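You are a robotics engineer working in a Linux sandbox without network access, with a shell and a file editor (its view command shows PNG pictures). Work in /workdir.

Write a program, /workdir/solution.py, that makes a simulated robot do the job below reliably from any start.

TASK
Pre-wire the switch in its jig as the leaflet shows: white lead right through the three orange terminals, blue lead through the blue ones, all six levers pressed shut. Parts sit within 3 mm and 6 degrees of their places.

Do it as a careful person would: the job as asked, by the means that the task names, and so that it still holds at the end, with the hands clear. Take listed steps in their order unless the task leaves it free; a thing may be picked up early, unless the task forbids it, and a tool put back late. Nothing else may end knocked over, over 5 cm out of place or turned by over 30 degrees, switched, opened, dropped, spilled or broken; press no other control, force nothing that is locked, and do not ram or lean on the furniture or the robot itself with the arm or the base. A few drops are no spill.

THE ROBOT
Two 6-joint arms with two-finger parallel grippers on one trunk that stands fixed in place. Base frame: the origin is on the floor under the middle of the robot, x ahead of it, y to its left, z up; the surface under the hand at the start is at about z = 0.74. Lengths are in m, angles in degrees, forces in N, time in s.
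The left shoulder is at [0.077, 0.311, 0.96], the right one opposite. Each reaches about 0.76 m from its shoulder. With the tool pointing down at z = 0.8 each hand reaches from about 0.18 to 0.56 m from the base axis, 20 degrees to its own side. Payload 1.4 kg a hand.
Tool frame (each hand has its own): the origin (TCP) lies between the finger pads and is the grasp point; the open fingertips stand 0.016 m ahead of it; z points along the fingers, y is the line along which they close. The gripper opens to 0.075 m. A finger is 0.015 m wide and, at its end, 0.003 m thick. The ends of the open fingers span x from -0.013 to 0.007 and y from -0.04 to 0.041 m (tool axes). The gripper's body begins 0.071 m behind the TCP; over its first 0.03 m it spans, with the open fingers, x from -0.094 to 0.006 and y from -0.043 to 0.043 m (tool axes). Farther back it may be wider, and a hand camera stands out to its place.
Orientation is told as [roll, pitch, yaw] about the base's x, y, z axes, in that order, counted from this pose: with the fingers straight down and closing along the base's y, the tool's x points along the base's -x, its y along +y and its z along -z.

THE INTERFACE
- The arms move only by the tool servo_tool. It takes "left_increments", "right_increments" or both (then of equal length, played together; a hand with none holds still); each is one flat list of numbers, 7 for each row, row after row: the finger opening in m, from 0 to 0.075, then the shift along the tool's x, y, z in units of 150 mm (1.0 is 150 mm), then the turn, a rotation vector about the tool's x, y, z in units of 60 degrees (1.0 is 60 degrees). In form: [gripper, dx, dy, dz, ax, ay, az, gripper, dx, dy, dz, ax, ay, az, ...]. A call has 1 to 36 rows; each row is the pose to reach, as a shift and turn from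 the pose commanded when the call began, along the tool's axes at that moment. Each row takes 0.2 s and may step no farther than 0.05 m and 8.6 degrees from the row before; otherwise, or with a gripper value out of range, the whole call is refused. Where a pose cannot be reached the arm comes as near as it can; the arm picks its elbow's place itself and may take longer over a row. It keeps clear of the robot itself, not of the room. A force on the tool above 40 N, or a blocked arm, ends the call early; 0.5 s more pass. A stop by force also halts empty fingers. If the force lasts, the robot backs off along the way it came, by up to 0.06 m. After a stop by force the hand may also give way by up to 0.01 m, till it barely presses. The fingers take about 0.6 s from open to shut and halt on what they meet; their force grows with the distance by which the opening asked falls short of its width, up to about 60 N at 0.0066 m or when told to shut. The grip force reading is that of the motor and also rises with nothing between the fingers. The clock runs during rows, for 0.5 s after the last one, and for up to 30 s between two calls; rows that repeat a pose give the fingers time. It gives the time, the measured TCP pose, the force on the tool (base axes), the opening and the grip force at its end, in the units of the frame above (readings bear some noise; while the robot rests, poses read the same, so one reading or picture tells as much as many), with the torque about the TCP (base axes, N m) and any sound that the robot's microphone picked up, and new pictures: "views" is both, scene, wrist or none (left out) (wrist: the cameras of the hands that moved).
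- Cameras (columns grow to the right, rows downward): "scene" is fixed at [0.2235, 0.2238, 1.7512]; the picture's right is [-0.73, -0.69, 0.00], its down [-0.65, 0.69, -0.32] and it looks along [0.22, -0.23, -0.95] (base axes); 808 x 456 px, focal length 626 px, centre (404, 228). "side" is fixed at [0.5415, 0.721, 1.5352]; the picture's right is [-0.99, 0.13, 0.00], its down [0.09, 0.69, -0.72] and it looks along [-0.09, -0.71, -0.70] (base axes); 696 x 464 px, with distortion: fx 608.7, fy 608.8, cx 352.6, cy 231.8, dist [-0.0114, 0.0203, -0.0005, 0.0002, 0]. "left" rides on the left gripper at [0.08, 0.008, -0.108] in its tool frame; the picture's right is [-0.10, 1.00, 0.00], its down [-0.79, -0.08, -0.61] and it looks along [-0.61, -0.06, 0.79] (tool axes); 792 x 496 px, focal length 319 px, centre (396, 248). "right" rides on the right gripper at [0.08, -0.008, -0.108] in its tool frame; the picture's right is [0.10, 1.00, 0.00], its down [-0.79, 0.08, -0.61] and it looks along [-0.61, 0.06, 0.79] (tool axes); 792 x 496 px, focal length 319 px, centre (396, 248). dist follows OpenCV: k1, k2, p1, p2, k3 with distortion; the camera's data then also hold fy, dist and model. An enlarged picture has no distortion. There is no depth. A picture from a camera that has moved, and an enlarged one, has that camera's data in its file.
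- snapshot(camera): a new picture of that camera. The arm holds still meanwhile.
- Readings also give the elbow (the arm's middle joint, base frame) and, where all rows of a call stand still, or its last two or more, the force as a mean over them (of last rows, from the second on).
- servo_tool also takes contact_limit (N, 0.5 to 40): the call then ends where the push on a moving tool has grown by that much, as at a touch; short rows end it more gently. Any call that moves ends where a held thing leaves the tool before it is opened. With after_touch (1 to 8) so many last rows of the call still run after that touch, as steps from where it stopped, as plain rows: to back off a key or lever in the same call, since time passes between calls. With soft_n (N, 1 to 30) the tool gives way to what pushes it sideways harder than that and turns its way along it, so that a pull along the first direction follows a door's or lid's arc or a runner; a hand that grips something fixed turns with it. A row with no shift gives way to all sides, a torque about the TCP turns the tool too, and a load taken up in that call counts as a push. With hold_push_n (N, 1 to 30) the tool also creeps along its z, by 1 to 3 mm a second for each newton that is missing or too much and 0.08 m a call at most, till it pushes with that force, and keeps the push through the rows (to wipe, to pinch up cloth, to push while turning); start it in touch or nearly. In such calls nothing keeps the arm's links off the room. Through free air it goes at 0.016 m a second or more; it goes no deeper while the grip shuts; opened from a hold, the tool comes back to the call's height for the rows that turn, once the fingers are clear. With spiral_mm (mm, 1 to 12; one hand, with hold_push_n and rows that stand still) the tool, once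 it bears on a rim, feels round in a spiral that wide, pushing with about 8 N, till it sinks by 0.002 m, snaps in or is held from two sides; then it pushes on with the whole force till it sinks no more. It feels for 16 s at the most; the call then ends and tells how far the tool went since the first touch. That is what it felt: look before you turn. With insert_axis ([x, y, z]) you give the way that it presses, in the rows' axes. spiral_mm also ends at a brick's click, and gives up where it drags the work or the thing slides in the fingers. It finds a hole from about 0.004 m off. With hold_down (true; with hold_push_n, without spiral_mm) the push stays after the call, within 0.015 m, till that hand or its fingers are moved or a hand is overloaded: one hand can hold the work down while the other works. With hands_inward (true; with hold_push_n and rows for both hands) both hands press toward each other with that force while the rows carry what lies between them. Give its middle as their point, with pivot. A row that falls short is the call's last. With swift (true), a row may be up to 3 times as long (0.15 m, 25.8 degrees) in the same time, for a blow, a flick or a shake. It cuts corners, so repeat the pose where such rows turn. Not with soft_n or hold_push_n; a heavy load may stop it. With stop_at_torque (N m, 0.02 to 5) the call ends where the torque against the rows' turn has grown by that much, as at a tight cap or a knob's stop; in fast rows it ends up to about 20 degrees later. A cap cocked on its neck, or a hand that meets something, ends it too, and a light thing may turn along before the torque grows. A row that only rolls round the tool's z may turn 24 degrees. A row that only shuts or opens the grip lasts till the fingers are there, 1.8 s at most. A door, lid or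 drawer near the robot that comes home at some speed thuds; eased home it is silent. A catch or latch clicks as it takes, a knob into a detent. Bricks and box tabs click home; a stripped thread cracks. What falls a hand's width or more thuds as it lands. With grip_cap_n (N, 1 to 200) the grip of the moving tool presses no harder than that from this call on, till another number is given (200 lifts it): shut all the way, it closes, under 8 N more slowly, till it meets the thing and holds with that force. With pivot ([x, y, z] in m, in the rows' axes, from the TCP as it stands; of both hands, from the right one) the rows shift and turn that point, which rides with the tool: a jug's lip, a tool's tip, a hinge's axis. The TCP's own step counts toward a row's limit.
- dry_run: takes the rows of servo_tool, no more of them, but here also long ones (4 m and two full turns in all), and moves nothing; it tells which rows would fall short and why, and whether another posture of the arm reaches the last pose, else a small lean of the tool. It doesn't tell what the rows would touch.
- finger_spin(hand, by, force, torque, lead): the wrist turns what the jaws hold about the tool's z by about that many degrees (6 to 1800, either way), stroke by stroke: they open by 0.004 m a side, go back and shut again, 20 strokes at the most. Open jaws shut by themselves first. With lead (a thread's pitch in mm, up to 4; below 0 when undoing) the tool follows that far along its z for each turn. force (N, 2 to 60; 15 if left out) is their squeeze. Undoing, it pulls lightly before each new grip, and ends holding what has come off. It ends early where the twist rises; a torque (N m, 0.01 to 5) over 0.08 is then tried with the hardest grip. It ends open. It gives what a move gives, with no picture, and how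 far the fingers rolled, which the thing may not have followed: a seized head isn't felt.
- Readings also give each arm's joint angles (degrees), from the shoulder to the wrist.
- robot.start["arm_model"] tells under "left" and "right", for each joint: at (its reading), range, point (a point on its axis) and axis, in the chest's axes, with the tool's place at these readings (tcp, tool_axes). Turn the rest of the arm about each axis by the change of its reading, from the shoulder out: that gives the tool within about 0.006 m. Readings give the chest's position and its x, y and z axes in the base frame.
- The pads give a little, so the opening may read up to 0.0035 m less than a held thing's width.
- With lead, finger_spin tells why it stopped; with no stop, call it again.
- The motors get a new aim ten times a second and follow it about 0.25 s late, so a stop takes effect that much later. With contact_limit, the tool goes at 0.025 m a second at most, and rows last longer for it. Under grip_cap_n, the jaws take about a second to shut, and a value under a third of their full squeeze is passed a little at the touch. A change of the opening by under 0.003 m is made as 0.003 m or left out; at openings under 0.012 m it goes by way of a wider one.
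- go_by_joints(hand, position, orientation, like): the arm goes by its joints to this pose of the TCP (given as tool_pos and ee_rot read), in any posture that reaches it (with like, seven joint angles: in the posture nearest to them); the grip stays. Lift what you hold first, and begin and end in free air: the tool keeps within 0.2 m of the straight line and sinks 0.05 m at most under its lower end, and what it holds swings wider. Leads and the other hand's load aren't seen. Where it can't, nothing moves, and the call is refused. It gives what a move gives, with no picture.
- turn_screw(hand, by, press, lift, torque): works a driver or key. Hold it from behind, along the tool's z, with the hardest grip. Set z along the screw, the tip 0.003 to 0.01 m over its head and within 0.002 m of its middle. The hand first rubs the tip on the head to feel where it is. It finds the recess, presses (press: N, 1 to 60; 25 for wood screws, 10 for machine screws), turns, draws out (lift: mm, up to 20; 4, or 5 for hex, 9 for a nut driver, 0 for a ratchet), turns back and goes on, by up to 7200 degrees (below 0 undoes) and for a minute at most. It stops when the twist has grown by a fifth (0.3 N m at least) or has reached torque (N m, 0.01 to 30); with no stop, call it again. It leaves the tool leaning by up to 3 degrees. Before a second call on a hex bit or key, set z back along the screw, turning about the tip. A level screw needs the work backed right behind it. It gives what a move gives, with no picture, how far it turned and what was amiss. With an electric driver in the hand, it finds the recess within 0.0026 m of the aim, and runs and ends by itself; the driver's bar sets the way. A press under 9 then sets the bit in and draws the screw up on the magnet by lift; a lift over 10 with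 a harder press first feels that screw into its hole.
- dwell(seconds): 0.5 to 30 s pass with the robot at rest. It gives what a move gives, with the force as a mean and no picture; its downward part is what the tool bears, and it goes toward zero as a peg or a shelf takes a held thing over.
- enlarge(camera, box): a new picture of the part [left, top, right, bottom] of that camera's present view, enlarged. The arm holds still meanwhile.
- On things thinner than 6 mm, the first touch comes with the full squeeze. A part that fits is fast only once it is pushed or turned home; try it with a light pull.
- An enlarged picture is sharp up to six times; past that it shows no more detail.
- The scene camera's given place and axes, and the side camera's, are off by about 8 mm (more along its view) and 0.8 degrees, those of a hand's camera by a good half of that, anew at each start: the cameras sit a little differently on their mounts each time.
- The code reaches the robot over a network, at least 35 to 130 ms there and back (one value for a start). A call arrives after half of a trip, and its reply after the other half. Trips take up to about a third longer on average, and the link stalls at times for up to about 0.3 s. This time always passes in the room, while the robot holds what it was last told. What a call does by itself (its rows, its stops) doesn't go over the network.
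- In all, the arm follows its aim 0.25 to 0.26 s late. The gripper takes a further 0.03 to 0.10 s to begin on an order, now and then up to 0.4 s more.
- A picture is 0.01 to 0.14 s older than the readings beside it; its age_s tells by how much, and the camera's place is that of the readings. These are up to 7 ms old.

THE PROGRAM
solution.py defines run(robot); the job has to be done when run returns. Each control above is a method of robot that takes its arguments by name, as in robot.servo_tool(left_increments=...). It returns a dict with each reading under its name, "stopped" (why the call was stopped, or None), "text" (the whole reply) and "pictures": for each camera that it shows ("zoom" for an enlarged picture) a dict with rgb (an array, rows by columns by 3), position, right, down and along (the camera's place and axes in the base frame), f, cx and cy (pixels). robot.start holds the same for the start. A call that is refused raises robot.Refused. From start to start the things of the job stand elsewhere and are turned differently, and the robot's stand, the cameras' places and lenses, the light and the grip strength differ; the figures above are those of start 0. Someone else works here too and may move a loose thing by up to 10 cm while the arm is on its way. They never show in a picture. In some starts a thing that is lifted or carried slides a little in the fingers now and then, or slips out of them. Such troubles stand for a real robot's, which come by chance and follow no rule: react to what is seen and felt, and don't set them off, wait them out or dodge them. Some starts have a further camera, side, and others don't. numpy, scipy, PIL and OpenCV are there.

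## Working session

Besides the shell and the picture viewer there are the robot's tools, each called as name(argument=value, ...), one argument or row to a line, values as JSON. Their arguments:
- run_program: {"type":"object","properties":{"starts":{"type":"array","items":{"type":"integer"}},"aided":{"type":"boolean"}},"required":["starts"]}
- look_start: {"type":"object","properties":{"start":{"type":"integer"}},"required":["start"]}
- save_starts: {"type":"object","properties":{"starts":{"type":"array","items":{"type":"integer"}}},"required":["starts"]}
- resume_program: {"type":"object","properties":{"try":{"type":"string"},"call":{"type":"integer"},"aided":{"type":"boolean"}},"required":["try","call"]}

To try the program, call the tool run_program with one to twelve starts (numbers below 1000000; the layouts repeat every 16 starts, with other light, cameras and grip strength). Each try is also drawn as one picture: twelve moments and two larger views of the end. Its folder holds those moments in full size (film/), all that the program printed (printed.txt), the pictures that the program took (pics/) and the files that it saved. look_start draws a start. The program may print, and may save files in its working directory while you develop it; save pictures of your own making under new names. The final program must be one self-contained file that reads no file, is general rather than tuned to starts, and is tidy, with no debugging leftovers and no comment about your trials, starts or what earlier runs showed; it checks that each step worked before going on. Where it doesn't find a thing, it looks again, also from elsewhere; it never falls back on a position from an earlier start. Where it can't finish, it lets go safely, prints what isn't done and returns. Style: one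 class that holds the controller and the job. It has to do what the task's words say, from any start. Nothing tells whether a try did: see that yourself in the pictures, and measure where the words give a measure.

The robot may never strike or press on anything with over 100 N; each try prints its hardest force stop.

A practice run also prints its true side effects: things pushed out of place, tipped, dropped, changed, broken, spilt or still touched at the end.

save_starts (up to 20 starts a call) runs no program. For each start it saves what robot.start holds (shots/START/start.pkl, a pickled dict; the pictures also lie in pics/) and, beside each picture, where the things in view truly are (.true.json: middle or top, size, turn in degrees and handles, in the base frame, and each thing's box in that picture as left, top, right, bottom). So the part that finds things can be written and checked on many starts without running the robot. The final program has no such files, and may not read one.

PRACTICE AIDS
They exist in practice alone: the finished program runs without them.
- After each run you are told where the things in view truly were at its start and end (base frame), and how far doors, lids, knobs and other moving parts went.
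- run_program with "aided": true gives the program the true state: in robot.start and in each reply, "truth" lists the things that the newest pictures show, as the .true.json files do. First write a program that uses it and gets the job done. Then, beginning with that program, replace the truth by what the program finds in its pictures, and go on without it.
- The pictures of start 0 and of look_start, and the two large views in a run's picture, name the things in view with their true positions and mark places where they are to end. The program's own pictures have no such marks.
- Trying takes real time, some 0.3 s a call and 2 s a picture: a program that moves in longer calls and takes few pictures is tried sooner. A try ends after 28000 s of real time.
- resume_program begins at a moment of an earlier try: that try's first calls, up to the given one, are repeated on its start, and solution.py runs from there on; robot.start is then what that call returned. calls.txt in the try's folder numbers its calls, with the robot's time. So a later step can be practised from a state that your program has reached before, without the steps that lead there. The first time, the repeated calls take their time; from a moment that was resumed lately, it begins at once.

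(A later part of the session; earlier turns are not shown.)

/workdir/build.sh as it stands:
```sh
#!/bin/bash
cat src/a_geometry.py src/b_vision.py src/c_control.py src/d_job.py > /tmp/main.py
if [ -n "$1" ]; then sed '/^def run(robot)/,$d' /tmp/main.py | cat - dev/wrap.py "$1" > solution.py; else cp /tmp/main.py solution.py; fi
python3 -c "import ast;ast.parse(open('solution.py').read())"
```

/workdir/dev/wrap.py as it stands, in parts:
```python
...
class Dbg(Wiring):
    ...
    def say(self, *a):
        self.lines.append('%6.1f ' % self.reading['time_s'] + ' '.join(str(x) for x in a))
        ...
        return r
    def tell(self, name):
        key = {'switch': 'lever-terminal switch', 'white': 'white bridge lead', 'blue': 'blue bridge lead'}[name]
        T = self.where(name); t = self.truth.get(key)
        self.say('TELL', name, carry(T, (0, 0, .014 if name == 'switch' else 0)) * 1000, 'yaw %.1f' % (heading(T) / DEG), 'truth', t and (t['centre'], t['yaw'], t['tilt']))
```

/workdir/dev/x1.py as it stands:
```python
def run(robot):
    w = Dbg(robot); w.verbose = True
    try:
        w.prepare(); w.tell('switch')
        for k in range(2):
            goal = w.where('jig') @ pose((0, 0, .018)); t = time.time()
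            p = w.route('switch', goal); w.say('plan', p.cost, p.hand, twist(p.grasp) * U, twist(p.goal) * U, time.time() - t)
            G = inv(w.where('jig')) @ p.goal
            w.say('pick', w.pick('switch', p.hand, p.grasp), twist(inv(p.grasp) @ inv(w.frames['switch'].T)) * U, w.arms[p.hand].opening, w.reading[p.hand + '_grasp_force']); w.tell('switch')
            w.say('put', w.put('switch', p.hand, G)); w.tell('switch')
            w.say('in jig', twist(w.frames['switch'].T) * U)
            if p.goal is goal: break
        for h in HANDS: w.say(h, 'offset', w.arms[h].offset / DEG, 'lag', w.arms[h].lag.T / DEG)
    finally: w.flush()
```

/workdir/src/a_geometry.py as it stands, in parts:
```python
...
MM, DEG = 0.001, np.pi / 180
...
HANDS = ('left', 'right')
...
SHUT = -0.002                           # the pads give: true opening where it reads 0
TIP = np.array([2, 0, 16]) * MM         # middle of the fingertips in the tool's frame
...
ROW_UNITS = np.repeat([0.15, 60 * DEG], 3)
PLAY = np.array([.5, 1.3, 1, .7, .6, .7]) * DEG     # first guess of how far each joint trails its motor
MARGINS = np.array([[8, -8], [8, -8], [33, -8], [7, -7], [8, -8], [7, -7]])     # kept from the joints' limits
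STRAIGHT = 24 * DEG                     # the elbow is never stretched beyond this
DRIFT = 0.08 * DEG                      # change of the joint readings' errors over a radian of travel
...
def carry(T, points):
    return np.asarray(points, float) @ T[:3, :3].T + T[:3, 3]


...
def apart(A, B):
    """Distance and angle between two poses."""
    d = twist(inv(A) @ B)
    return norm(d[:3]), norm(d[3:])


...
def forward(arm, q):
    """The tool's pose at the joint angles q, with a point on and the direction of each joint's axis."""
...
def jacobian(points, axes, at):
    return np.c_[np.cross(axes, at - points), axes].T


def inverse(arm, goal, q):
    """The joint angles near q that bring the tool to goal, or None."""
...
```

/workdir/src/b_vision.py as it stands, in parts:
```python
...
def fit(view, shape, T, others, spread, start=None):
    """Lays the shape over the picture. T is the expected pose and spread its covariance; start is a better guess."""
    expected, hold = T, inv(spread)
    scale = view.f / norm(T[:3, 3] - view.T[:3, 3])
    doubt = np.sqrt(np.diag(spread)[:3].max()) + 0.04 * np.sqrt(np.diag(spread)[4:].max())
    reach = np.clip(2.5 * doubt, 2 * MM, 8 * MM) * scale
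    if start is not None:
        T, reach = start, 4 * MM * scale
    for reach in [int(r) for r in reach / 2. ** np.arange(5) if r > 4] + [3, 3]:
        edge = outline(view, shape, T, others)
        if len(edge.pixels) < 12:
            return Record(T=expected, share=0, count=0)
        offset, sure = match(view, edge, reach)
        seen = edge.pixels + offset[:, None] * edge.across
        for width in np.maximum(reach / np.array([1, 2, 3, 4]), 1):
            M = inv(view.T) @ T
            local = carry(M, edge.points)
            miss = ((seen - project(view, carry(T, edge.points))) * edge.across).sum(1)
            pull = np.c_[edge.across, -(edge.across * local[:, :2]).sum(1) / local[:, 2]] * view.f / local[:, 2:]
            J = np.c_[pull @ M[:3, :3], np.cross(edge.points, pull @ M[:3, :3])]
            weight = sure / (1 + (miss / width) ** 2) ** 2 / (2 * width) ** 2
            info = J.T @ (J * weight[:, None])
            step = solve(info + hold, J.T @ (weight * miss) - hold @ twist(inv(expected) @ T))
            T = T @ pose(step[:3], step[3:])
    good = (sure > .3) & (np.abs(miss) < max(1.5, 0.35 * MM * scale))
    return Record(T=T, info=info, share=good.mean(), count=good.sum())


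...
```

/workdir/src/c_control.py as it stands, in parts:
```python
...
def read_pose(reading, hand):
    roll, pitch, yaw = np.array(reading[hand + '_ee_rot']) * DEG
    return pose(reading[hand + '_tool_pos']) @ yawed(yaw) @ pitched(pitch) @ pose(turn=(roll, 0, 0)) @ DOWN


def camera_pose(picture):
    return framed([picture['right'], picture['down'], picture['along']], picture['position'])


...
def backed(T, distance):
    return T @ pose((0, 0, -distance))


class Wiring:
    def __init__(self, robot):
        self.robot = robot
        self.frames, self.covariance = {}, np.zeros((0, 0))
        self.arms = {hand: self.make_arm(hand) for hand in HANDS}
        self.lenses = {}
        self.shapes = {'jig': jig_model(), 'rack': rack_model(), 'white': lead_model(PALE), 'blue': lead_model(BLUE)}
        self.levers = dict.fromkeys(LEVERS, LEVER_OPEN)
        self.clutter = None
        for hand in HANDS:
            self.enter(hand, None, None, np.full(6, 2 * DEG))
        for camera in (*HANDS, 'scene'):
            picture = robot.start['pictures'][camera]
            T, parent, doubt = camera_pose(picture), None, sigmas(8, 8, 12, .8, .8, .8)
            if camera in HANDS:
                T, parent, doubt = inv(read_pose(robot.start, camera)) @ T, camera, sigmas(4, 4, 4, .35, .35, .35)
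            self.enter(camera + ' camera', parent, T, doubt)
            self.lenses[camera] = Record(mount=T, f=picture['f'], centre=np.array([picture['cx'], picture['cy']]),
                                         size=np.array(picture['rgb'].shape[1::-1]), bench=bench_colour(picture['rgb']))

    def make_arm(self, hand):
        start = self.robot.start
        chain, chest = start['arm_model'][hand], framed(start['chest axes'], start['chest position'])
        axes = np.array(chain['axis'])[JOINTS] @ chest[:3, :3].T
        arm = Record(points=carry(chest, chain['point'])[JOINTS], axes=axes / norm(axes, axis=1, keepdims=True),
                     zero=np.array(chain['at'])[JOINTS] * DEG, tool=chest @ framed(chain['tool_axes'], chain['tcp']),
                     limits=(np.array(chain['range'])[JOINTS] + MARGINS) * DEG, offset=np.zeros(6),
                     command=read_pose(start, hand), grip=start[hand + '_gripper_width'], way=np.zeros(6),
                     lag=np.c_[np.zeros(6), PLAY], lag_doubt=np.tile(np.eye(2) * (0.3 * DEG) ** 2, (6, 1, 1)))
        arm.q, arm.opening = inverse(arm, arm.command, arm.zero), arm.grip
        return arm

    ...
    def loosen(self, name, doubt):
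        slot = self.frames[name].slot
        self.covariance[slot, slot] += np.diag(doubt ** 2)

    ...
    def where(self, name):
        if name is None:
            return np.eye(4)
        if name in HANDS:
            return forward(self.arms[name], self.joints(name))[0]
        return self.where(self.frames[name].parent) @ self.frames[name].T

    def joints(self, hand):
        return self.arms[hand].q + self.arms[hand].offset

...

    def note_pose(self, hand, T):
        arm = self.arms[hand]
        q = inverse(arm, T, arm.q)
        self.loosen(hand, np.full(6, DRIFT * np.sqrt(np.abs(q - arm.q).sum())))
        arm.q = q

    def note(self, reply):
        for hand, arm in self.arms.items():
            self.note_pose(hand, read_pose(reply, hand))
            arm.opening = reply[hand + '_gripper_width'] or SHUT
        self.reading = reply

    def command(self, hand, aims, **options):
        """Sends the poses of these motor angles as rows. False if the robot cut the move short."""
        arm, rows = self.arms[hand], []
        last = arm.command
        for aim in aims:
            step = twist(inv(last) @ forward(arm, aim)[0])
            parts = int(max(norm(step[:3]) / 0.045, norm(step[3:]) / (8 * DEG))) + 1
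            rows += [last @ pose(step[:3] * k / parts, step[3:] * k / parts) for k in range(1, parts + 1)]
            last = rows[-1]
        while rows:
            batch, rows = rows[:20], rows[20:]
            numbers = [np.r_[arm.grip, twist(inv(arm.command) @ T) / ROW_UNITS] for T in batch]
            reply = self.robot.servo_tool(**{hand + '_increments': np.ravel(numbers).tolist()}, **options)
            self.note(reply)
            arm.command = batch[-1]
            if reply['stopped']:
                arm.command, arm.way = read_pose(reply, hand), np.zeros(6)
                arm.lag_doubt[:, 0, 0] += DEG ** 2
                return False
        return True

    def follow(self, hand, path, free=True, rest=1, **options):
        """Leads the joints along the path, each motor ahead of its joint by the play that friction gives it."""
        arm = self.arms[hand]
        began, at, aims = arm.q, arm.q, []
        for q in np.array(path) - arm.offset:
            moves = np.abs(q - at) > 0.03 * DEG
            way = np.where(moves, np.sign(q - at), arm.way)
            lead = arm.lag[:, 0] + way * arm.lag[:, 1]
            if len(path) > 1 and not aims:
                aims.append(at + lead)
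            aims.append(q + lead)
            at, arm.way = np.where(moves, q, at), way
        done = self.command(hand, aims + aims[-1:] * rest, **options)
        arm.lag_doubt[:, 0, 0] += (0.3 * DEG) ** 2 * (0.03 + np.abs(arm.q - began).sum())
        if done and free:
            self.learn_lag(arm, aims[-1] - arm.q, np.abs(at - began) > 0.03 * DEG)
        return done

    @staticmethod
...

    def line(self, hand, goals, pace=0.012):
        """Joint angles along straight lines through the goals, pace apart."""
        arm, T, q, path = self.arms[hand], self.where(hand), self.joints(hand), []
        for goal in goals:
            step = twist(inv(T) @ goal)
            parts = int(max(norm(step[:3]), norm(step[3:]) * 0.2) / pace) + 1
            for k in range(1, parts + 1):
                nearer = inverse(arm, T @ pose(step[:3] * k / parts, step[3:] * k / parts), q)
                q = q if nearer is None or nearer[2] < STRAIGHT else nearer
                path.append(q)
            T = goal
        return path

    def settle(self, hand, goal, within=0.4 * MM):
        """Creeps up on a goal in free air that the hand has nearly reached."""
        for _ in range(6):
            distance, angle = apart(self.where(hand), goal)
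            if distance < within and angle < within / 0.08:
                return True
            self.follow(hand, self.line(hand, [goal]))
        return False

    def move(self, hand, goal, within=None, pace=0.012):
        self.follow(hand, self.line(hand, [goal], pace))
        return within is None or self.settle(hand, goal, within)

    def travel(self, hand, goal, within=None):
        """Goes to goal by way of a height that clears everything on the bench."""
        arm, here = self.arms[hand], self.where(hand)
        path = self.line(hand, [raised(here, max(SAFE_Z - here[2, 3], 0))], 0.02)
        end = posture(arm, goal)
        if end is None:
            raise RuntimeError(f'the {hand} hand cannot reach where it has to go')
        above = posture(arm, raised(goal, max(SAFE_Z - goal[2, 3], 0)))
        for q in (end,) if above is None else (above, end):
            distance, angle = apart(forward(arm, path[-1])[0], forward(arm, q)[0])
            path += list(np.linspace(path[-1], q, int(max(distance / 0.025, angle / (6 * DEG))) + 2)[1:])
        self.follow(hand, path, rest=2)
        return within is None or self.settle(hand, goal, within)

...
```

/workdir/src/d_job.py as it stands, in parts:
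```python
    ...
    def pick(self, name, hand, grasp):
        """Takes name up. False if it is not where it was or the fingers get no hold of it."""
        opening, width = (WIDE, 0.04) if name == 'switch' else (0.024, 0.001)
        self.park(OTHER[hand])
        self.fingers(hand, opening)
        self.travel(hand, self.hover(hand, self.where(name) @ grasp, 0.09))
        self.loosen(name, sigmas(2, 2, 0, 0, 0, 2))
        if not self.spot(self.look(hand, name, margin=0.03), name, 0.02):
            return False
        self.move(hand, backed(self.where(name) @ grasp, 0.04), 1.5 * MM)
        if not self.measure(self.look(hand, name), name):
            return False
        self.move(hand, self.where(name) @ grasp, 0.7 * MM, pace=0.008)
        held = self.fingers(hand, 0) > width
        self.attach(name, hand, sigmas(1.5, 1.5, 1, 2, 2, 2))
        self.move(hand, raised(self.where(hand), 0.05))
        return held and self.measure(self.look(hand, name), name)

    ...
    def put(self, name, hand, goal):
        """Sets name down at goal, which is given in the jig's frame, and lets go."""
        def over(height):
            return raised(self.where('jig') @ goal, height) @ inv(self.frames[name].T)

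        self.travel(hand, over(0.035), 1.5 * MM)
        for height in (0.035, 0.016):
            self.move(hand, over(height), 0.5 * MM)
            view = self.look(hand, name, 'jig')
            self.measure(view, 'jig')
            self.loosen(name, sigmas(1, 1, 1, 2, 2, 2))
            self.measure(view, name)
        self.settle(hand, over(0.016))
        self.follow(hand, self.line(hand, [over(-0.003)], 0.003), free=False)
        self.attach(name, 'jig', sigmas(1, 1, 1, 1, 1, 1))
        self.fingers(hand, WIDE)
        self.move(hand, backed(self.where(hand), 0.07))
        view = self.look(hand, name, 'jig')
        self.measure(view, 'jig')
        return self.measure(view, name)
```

```bash
cd /workdir; cat runs/012_start5/dbg.txt
```

```text
  19.6 A [6.44 2.8  1.24 1.7 ] first [-2.86 -1.7  -5.51] [-0.02  0.48  0.44 -0.08  0.04 -0.12] last [-0.76  0.19 -1.51] [ 0.07  0.04  0.29 -0.26  0.03  0.07]
  30.2 A [4.48 1.18 1.58 1.16] first [-1.82 -0.02 -4.1 ] [ 0.11  0.2   0.62 -0.53  0.11  0.18] last [-0.12  0.38 -1.09] [ 0.06  0.03  0.22 -0.3   0.05  0.19]
  40.7 A [3.72 1.07 0.92 0.82] first [-1.04  0.04 -3.58] [ 0.04  0.51 -0.05  0.06 -0.03  0.13] last [ 0.16 -0.56 -0.58] [-0.05  0.03  0.08 -0.11  0.05 -0.01]
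  51.4 A [0.76 1.03 0.72 0.24] first [-0.05 -0.28 -0.7 ] [-0.05  0.11 -0.02  0.02 -0.05  0.03] last [-0.05  0.12 -0.2 ] [ 0.04  0.07 -0.07  0.07  0.11  0.12]
  62.0 A [2.01 0.69 1.31 1.73] first [-0.6  -0.7  -1.78] [-0.04  0.27 -0.07  0.17  0.02 -0.06] last [0.99 0.5  1.33] [ 0.06 -0.06 -0.18 -0.02  0.11 -0.04]
  72.8 A [1.07 1.35 1.64 0.5 ] first [ 0.85 -0.07  0.64] [-0.06 -0.04 -0.07 -0.07 -0.01 -0.04] last [ 0.25  0.43 -0.06] [ 0.05  0.06 -0.07 -0.03  0.04 -0.01]
  82.2 B [2.48 0.77 3.95 3.98] first [-1.13 -0.01 -2.21] [ 0.05  0.3  -0.02  0.16  0.03  0.17] last [1.07 0.59 3.79] [-0.01 -0.37 -0.22  0.14 -0.05  0.02]
  91.5 B [2.49 2.23 0.59 0.42] first [0.68 0.84 2.25] [ 0.06 -0.31  0.03 -0.13 -0.02 -0.06] last [-0.22 -0.06  0.35] [ 0.04 -0.21  0.29 -0.22  0.11  0.04]
 101.0 B [1.04 2.8  1.81 2.2 ] first [ 0.78  0.49 -0.48] [-0.    0.2  -0.22 -0.02 -0.03  0.03] last [1.16 0.38 1.83] [-0.05 -0.03 -0.37  0.22 -0.1  -0.03]
 110.5 B [1.53 1.21 0.8  0.82] first [-0.25  0.04 -1.51] [ 0.12  0.19  0.03 -0.08  0.28  0.02] last [-0.45 -0.36  0.59] [-0.05 -0.18  0.16  0.01 -0.08  0.04]
 119.8 B [2.91 2.57 1.49 0.68] first [-0.73  0.13  2.82] [ 0.05 -0.4   0.03  0.3   0.03  0.13] last [-0.33  0.13 -0.58] [ 0.03  0.1  -0.05  0.07 -0.01 -0.06]
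 129.3 B [0.63 7.58 4.67 1.24] first [-0.34 -0.47  0.24] [-0.06 -0.28  0.44 -0.32 -0.08 -0.06] last [-0.06 -0.78 -0.96] [-0.11  0.04  0.16 -0.14 -0.08 -0.08]
 139.1 C [0.84 1.16 2.64 1.15] first [ 0.6  -0.36 -0.46] [-0.06  0.09 -0.04 -0.09  0.03 -0.03] last [-0.21  0.74  0.85] [ 0.06 -0.24  0.21 -0.19 -0.14 -0.12]
 148.8 C [2.33 1.86 0.96 1.61] first [-1.77  0.2  -1.5 ] [ 0.16 -0.02  0.37 -0.12  0.12  0.05] last [ 0.92 -1.3   0.2 ] [-0.2   0.03 -0.1   0.03 -0.05 -0.22]
 158.6 C [0.74 0.49 1.41 0.23] first [-0.51 -0.36 -0.4 ] [-0.05 -0.03  0.15 -0.04 -0.13 -0.13] last [ 0.09 -0.06  0.2 ] [ 0.    0.04 -0.11  0.13  0.07  0.11]
 168.3 C [1.52 0.44 0.65 0.99] first [-0.02 -0.13 -1.51] [-0.    0.15  0.11 -0.19  0.04  0.02] last [0.38 0.47 0.79] [ 0.02 -0.   -0.18  0.1  -0.04 -0.07]
 178.1 C [0.45 2.64 1.3  1.82] first [-0.3   0.27 -0.19] [ 0.05  0.01  0.02  0.01  0.   -0.07] last [-0.   -1.53 -0.99] [-0.22  0.01  0.22 -0.13 -0.12 -0.03]
 187.9 C [1.92 2.9  3.66 1.6 ] first [0.24 1.78 0.69] [ 0.2   0.   -0.17  0.03  0.05  0.23] last [-0.06 -0.12  1.59] [ 0.05 -0.15 -0.13  0.28  0.14 -0.1 ]
 187.9 sag [-0.15 -0.42 -0.47  0.28 -0.12 -0.13]
 190.3 line start 1.6 [-1.49 -2.1   0.53]
 192.4    line 1.6 1 [ 0.21 -2.7   4.03] [-0.4  -0.83  0.46 -0.07 -0.32 -0.62]
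 194.4    line 1.6 1 [-0.19 -3.4   5.53] [-0.5  -1.53  1.32 -0.72 -0.41 -0.58]
 196.4    line 1.6 1 [ 2.41 -1.2   7.13] [-0.35 -1.22  0.47 -0.5  -0.36 -0.57]
 198.5    line 1.6 1 [ 3.01 -1.1   7.03] [-0.38 -1.01  0.15 -0.31 -0.38 -0.59]
 200.5    line 1.6 1 [ 1.71 -2.    8.13] [-0.35 -1.5   0.75 -0.48 -0.24 -0.68]
 202.9 line start 1.6 [-0.09 -1.1  -0.47]
 205.0    line 1.6 -1 [ 1.31  0.   -1.07] [-0.12  0.61 -0.8   0.48 -0.11  0.11]
 207.0    line 1.6 -1 [ 0.31 -1.3  -1.47] [-0.18  0.34 -0.24  0.22 -0.05 -0.05]
 209.0    line 1.6 -1 [ 0.81 -0.8  -1.27] [-0.11  0.52 -0.6   0.46  0.11  0.22]
 211.1    line 1.6 -1 [-1.29 -1.6  -1.37] [-0.12  0.11  0.11  0.22  0.04  0.02]
 213.2    line 1.6 -1 [-0.29 -1.3  -1.37] [-0.12  0.26 -0.13  0.24  0.13  0.21]
 215.6 line start 2.2 [ 0.21 -1.8  -0.47]
 217.6    line 2.2 1 [ 1.31 -3.    4.53] [-0.47 -0.75  0.21  0.   -0.28 -0.61]
 219.7    line 2.2 1 [ 0.41 -3.    5.13] [-0.41 -1.08  0.64 -0.21 -0.26 -0.75]
 221.7    line 2.2 1 [ 1.81 -1.3   7.03] [-0.28 -1.18  0.42 -0.31 -0.19 -0.48]
 223.7    line 2.2 1 [ 1.71 -2.2   5.63] [-0.43 -0.87  0.2  -0.04 -0.33 -0.4 ]
 225.8    line 2.2 1 [ 1.11 -1.3   7.23] [-0.27 -1.32  0.64 -0.35 -0.28 -0.48]
 228.2 line start 2.2 [-0.79 -0.8  -0.97]
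 230.2    line 2.2 -1 [ 1.61 -0.2   1.13] [-0.16  0.29 -0.76  0.51 -0.15 -0.05]
 232.4    line 2.2 -1 [ 0.71 -2.1  -0.77] [-0.35  0.13 -0.05  0.04 -0.23 -0.23]
 234.4    line 2.2 -1 [-0.99 -1.6  -0.77] [-0.17 -0.12  0.37 -0.07 -0.09 -0.05]
 236.5    line 2.2 -1 [-0.99 -0.5   0.13] [-0.05 -0.28  0.44 -0.19 -0.08  0.05]
 238.7    line 2.2 -1 [-0.89 -2.    0.13] [-0.2  -0.35  0.55 -0.22 -0.05 -0.2 ]
 241.1 line start 2.8 [ 1.8  -0.6   1.43]
 243.2    line 2.8 1 [-0.39 -2.2   2.93] [-0.27 -0.8   0.66 -0.26 -0.19 -0.5 ]
 245.2    line 2.8 1 [ 1.21 -2.2   2.83] [-0.39 -0.72  0.58 -0.53 -0.3  -0.54]
 247.2    line 2.8 1 [ 0.51 -1.5   3.63] [-0.23 -0.83  0.59 -0.39 -0.18 -0.48]
 249.2    line 2.8 1 [ 1.41 -1.9   5.33] [-0.35 -0.85  0.23 -0.06 -0.26 -0.51]
 251.3    line 2.8 1 [ 1.31 -1.9   5.33] [-0.33 -0.88  0.31 -0.12 -0.27 -0.6 ]
 253.7 line start 2.8 [ 1.81 -0.4   1.73]
 255.7    line 2.8 -1 [-0.29 -1.5   2.83] [-0.24 -0.4   0.01  0.36 -0.3  -0.33]
 257.8    line 2.8 -1 [-0.19 -1.7  -0.57] [-0.25 -0.03  0.17 -0.02 -0.21 -0.14]
 259.8    line 2.8 -1 [-1.99 -1.8   2.03] [-0.13 -0.82  0.91 -0.22 -0.06 -0.04]
 261.8    line 2.8 -1 [-0.99 -2.7  -0.17] [-0.31 -0.45  0.8  -0.41 -0.17 -0.31]
 263.9    line 2.8 -1 [-1.39 -1.4   0.43] [-0.18 -0.48  0.7  -0.29 -0.18  0.01]
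```

```bash
cd /workdir && python3 - <<'EOF'
import re
p='src/c_control.py'; s=open(p).read()
s=s.replace("""        if camera in HANDS:
            self.note_pose(camera, camera_pose(picture) @ inv(lens.mount))
""","")
s=s.replace("Record(mount=T, f=","Record(f=")
s=s.replace("""command=read_pose(start, hand), grip=start[hand + '_gripper_width'], way=np.zeros(6),
                     lag=np.c_[np.zeros(6), PLAY], lag_doubt=np.tile(np.eye(2) * (0.3 * DEG) ** 2, (6, 1, 1)))""",
"""command=read_pose(start, hand), grip=start[hand + '_gripper_width'], sag=np.zeros(6), trust=0)""")
a=s.index("    def note_pose("); b=s.index("    def command(")
s=s[:a]+'''    def note(self, reply):
        for hand, arm in self.arms.items():
            q = inverse(arm, read_pose(reply, hand), arm.q)
            way = np.abs(q - arm.q).sum()
            if way > 0.1 * DEG:
                self.loosen(hand, np.full(6, DRIFT * np.sqrt(way + 0.3)))
            arm.q, arm.opening, arm.trust = q, reply[hand + '_gripper_width'] or SHUT, arm.trust / (1 + 3 * way)
        self.reading = reply

'''+s[b:]
a=s.index("            if reply['stopped']:"); b=s.index("    def line(")
s=s[:a]+'''            if reply['stopped']:
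                arm.command = read_pose(reply, hand)
                return False
        return True

    def follow(self, hand, path, **options):
        """Leads the joints along the path, each motor ahead of its joint by what friction holds it back."""
        arm = self.arms[hand]
        steps = np.diff(path, axis=0, prepend=[self.joints(hand)])
        aims = np.array(path) - arm.offset + arm.sag
        ahead = aims + PLAY * np.clip(steps / (0.1 * DEG), -1, 1)
        return self.command(hand, [*ahead, ahead[-1], ahead[-1], aims[-1]], **options)

    def ease(self, hand, path, push=(0, 0, 0)):
        """Like follow, for fine moves: the motors swing about their aims less and less, so that no joint sticks."""
        arm = self.arms[hand]
        T, points, axes = forward(arm, path[-1])
        J = jacobian(points, axes, carry(T, TIP))
        swing = min(PLAY * list(product((1, -1), [1], *[(1, -1)] * 4)), key=lambda s: norm(J @ s / ROW_UNITS * [1, 1, 1, 2, 2, 2]))
        sizes = np.r_[np.full(len(path) - 1, SWINGS[0]), SWINGS]
        aims = np.array(path + path[-1:] * (len(SWINGS) - 1)) - arm.offset + arm.sag + J[:3].T @ push / STIFFNESS
        return self.command(hand, aims + np.outer(sizes * (-1) ** np.arange(len(sizes))[::-1], swing))

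'''+s[b:]
a=s.index("    def settle("); b=s.index("    def move(")
s=s[:a]+'''    def settle(self, hand, goal, within=1 * MM, point=TIP):
        """Brings the hand in free air to a goal close by, so that this point of its frame is within that distance."""
        arm = self.arms[hand]
        for _ in range(6):
            here = self.where(hand)
            if norm(carry(here, point) - carry(goal, point)) < within and apart(here, goal)[1] < within / 0.08:
                return True
            path = self.line(hand, [goal], 0.004)
            if not self.ease(hand, path):
                break
            arm.trust = min(arm.trust + 1, 2)
            arm.sag = np.clip(arm.sag + (path[-1] - self.joints(hand)) / (arm.trust + 0.2), -2.5 * DEG, 2.5 * DEG)
        return False

'''+s[b:]
s=s.replace("self.follow(hand, path, rest=2)","self.follow(hand, path)")
open(p,'w').write(s)
p='src/a_geometry.py'; s=open(p).read()
s=s.replace("""PLAY = np.array([.5, 1.3, 1, .7, .6, .7]) * DEG     # first guess of how far each joint trails its motor
""","""PLAY = np.array([.5, 1.1, .8, .6, .6, .6]) * DEG    # how far friction makes each joint trail its motor
SWINGS = np.r_[np.linspace(3.1, 1.5, 8), 0]         # sizes of the swings that free the joints, in units of PLAY
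STIFFNESS = np.array([80, 80, 80, 20, 20, 20])      # of the joints, N m a radian
""")
open(p,'w').write(s)
p='src/b_vision.py'; s=open(p).read()
s=s.replace("np.clip(2.5 * doubt, 2 * MM, 8 * MM)","np.clip(2.5 * doubt, 3 * MM, 8 * MM)")
open(p,'w').write(s)
p='src/d_job.py'; s=open(p).read()
s=s.replace("self.move(hand, self.where(name) @ grasp, 0.7 * MM, pace=0.008)","self.move(hand, self.where(name) @ grasp, 1 * MM, pace=0.008)")
s=s.replace("self.move(hand, backed(self.where(name) @ grasp, 0.04), 1.5 * MM)","self.move(hand, backed(self.where(name) @ grasp, 0.04), 3 * MM)")
s=s.replace("self.travel(hand, over(0.035), 1.5 * MM)","self.travel(hand, over(0.035), 3 * MM)")
s=s.replace("self.move(hand, over(height), 0.5 * MM)","self.settle(hand, over(height), height / 10)")
s=s.replace("self.follow(hand, self.line(hand, [over(-0.003)], 0.003), free=False)","self.ease(hand, self.line(hand, [over(-0.003)], 0.003))")
s=s.replace("for height in (0.035, 0.016):","for height in (0.035, 0.018):").replace("over(0.016))","over(0.016), 1.2 * MM)")
open(p,'w').write(s)
p='dev/wrap.py'; s=open(p).read()
a=s.index("    def follow("); b=s.index("    def tell(")
s=s[:a]+'''    def report(self, tag, hand, path, **k):
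        arm = self.arms[hand]; goal = forward(arm, path[-1])[0]; T = self.where(hand)
        if self.verbose: self.say('  ' + tag, hand, len(path), 'to', goal[:3, 3] * 1000, 'err', (T[:3, 3] - goal[:3, 3]) * 1000, 'dq', (self.joints(hand) - path[-1]) / DEG, 'F', self.reading[hand + '_contact_force'], 'w', round(arm.opening * 1000, 1), k or '')
    def follow(self, hand, path, **options):
        r = super().follow(hand, path, **options); self.report('follow', hand, path, **options); return r
    def ease(self, hand, path, *a, **options):
        r = super().ease(hand, path, *a, **options); self.report('ease', hand, path, **options); return r
'''+s[b:]
open(p,'w').write(s)
p='dev/x1.py'; s=open(p).read()
s=s.replace("'lag', w.arms[h].lag.T / DEG","'sag', w.arms[h].sag / DEG")
open(p,'w').write(s)
EOF
./build.sh dev/x1.py
```

```text
(no output)
```

run_program(
  starts=[12,0],
  aided=true,
)

```text
start 12: the program ran to its end; ended at 212 s after 98 calls; force stops 0; side effects: none; picture: runs/013_start12/film.png
truly, at the start (base frame, m): lever-terminal switch middle [0.46, 0.137, 0.754], turned 90.0 degrees; white bridge lead middle [0.452, -0.24, 0.765], turned -90.0 degrees; blue bridge lead middle [0.408, -0.24, 0.765], turned -90.0 degrees; grey bell push module middle [0.42, 0.34, 0.757], turned -90.0 degrees; white socket module middle [0.42, 0.285, 0.757], turned -90.0 degrees; red pigtail middle [0.511, 0.334, 0.788], turned -90.0 degrees; brown pigtail middle [0.512, 0.302, 0.788], turned -90.0 degrees; cream switch module middle [0.42, 0.23, 0.757], turned -90.0 degrees; white pigtail middle [0.512, 0.268, 0.788], turned -90.0 degrees; blue pigtail middle [0.547, 0.333, 0.788], turned -90.0 degrees; green pigtail middle [0.547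, 0.3, 0.788], turned -90.0 degrees; black pigtail middle [0.548, 0.268, 0.788], turned -90.0 degrees; first orange terminal lever middle [0.45, 0.156, 0.776], turned to 60.0 degrees (shut 0.0, open 60.0); yellow pigtail middle [0.548, 0.236, 0.788], turned -90.0 degrees; white face plate middle [0.44, 0.655, 0.757], turned -90.0 degrees; first blue terminal lever middle [0.469, 0.156, 0.776], turned to 60.0 degrees (shut 0.0, open 60.0)
truly, at the end (base frame, m): lever-terminal switch middle [0.318, -0.006, 0.754], turned 136.0 degrees; white bridge lead middle [0.452, -0.24, 0.765], turned -90.0 degrees; blue bridge lead middle [0.408, -0.24, 0.765], turned -90.0 degrees; third blue terminal lever middle [0.339, -0.013, 0.776], turned to 60.0 degrees (shut 0.0, open 60.0); third orange terminal lever middle [0.326, -0.026, 0.776], turned to 60.0 degrees (shut 0.0, open 60.0); second blue terminal lever middle [0.325, 0.001, 0.776], turned to 60.0 degrees (shut 0.0, open 60.0); second orange terminal lever middle [0.312, -0.013, 0.776], turned to 60.0 degrees (shut 0.0, open 60.0); first blue terminal lever middle [0.311, 0.014, 0.776], turned to 60.0 degrees (shut 0.0, open 60.0); first orange terminal lever middle [0.298, 0.001, 0.776], turned to 60.0 degrees (shut 0.0, open 60.0); triple switch leaflet middle [0.727, -0.166, 0.873], turned -110.0 degrees; grey bell push module middle [0.42, 0.34, 0.757], turned -90.0 degrees; cream switch module middle [0.42, 0.23, 0.757], turned -90.0 degrees; yellow pigtail middle [0.548, 0.236, 0.788], turned -90.0 degrees; white socket module middle [0.42, 0.285, 0.757], turned -90.0 degrees; white face plate middle [0.44, 0.655, 0.757], turned -90.0 degrees; white pigtail middle [0.512, 0.268, 0.788], turned -90.0 degrees
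truly, parts that move: first orange terminal lever turns from 0 (shut) to 60 (open) degrees: 60 at the start, 60 to 60 on the way, 60 at the end; first blue terminal lever turns from 0 (shut) to 60 (open) degrees: 60 at the start, 60 to 60 on the way, 60 at the end; third blue terminal lever turns from 0 (shut) to 60 (open) degrees: 60 at the start, 60 to 60 on the way, 60 at the end; third orange terminal lever turns from 0 (shut) to 60 (open) degrees: 60 at the start, 60 to 60 on the way, 60 at the end; second blue terminal lever turns from 0 (shut) to 60 (open) degrees: 60 at the start, 60 to 60 on the way, 60 at the end; second orange terminal lever turns from 0 (shut) to 60 (open) degrees: 60 at the start, 60 to 60 on the way, 60 at the end

start 0: the program crashed; ended at 48 s after 27 calls; force stops 0; side effects: none; picture: runs/013_start0/film.png
truly, at the start (base frame, m): lever-terminal switch middle [0.519, 0.211, 0.754], turned 152.0 degrees; white bridge lead middle [0.452, -0.14, 0.765], turned -90.0 degrees; blue bridge lead middle [0.408, -0.14, 0.765], turned -90.0 degrees; grey bell push module middle [0.42, 0.44, 0.757], turned -90.0 degrees; white socket module middle [0.42, 0.385, 0.757], turned -90.0 degrees; cream switch module middle [0.42, 0.33, 0.757], turned -90.0 degrees; red pigtail middle [0.511, 0.434, 0.788], turned -90.0 degrees; brown pigtail middle [0.511, 0.402, 0.788], turned -90.0 degrees; white pigtail middle [0.512, 0.368, 0.788], turned -90.0 degrees; blue pigtail middle [0.547, 0.434, 0.788], turned -90.0 degrees; green pigtail middle [0.547, 0.4, 0.788], turned -90.0 degrees; black pigtail middle [0.548, 0.368, 0.788], turned -90.0 degrees; yellow pigtail middle [0.548, 0.336, 0.788], turned -90.0 degrees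; first blue terminal lever middle [0.506, 0.229, 0.776], turned to 60.0 degrees (shut 0.0, open 60.0); first orange terminal lever middle [0.498, 0.212, 0.776], turned to 60.0 degrees (shut 0.0, open 60.0); white face plate middle [0.44, 0.755, 0.757], turned -90.0 degrees
truly, at the end (base frame, m): lever-terminal switch middle [0.519, 0.211, 0.754], turned 152.0 degrees; white bridge lead middle [0.452, -0.14, 0.765], turned -90.0 degrees; blue bridge lead middle [0.408, -0.14, 0.765], turned -90.0 degrees; second blue terminal lever middle [0.524, 0.22, 0.776], turned to 60.0 degrees (shut 0.0, open 60.0); third blue terminal lever middle [0.541, 0.211, 0.776], turned to 60.0 degrees (shut 0.0, open 60.0); first blue terminal lever middle [0.506, 0.229, 0.776], turned to 60.0 degrees (shut 0.0, open 60.0); second orange terminal lever middle [0.515, 0.203, 0.776], turned to 60.0 degrees (shut 0.0, open 60.0); third orange terminal lever middle [0.532, 0.194, 0.776], turned to 60.0 degrees (shut 0.0, open 60.0); first orange terminal lever middle [0.498, 0.212, 0.776], turned to 60.0 degrees (shut 0.0, open 60.0); yellow pigtail middle [0.548, 0.336, 0.788], turned -90.0 degrees; white pigtail middle [0.512, 0.368, 0.788], turned -90.0 degrees; black pigtail middle [0.548, 0.368, 0.788], turned -90.0 degrees; cream switch module middle [0.42, 0.33, 0.757], turned -90.0 degrees; green pigtail middle [0.547, 0.4, 0.788], turned -90.0 degrees; brown pigtail middle [0.511, 0.402, 0.788], turned -90.0 degrees; white socket module middle [0.42, 0.385, 0.757], turned -90.0 degrees
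truly, parts that move: first blue terminal lever turns from 0 (shut) to 60 (open) degrees: 60 at the start, 60 to 60 on the way, 60 at the end; first orange terminal lever turns from 0 (shut) to 60 (open) degrees: 60 at the start, 60 to 60 on the way, 60 at the end; second orange terminal lever turns from 0 (shut) to 60 (open) degrees: 60 at the start, 60 to 60 on the way, 60 at the end; third orange terminal lever turns from 0 (shut) to 60 (open) degrees: 60 at the start, 60 to 60 on the way, 60 at the end; second blue terminal lever turns from 0 (shut) to 60 (open) degrees: 60 at the start, 60 to 60 on the way, 60 at the end; third blue terminal lever turns from 0 (shut) to 60 (open) degrees: 60 at the start, 60 to 60 on the way, 60 at the end
Traceback (most recent call last):
  File "solution.py", line 883, in run
    w.say('put', w.put('switch', p.hand, G)); w.tell('switch')
                 ~~~~~^^^^^^^^^^^^^^^^^^^^^
  File "solution.py", line 798, in put
    self.travel(hand, over(0.035), 3 * MM)
    ~~~~~~~~~~~^^^^^^^^^^^^^^^^^^^^^^^^^^^
  File "solution.py", line 620, in travel
    raise RuntimeError(f'the {hand} hand cannot reach where it has to go')
RuntimeError: the left hand cannot reach where it has to go
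```

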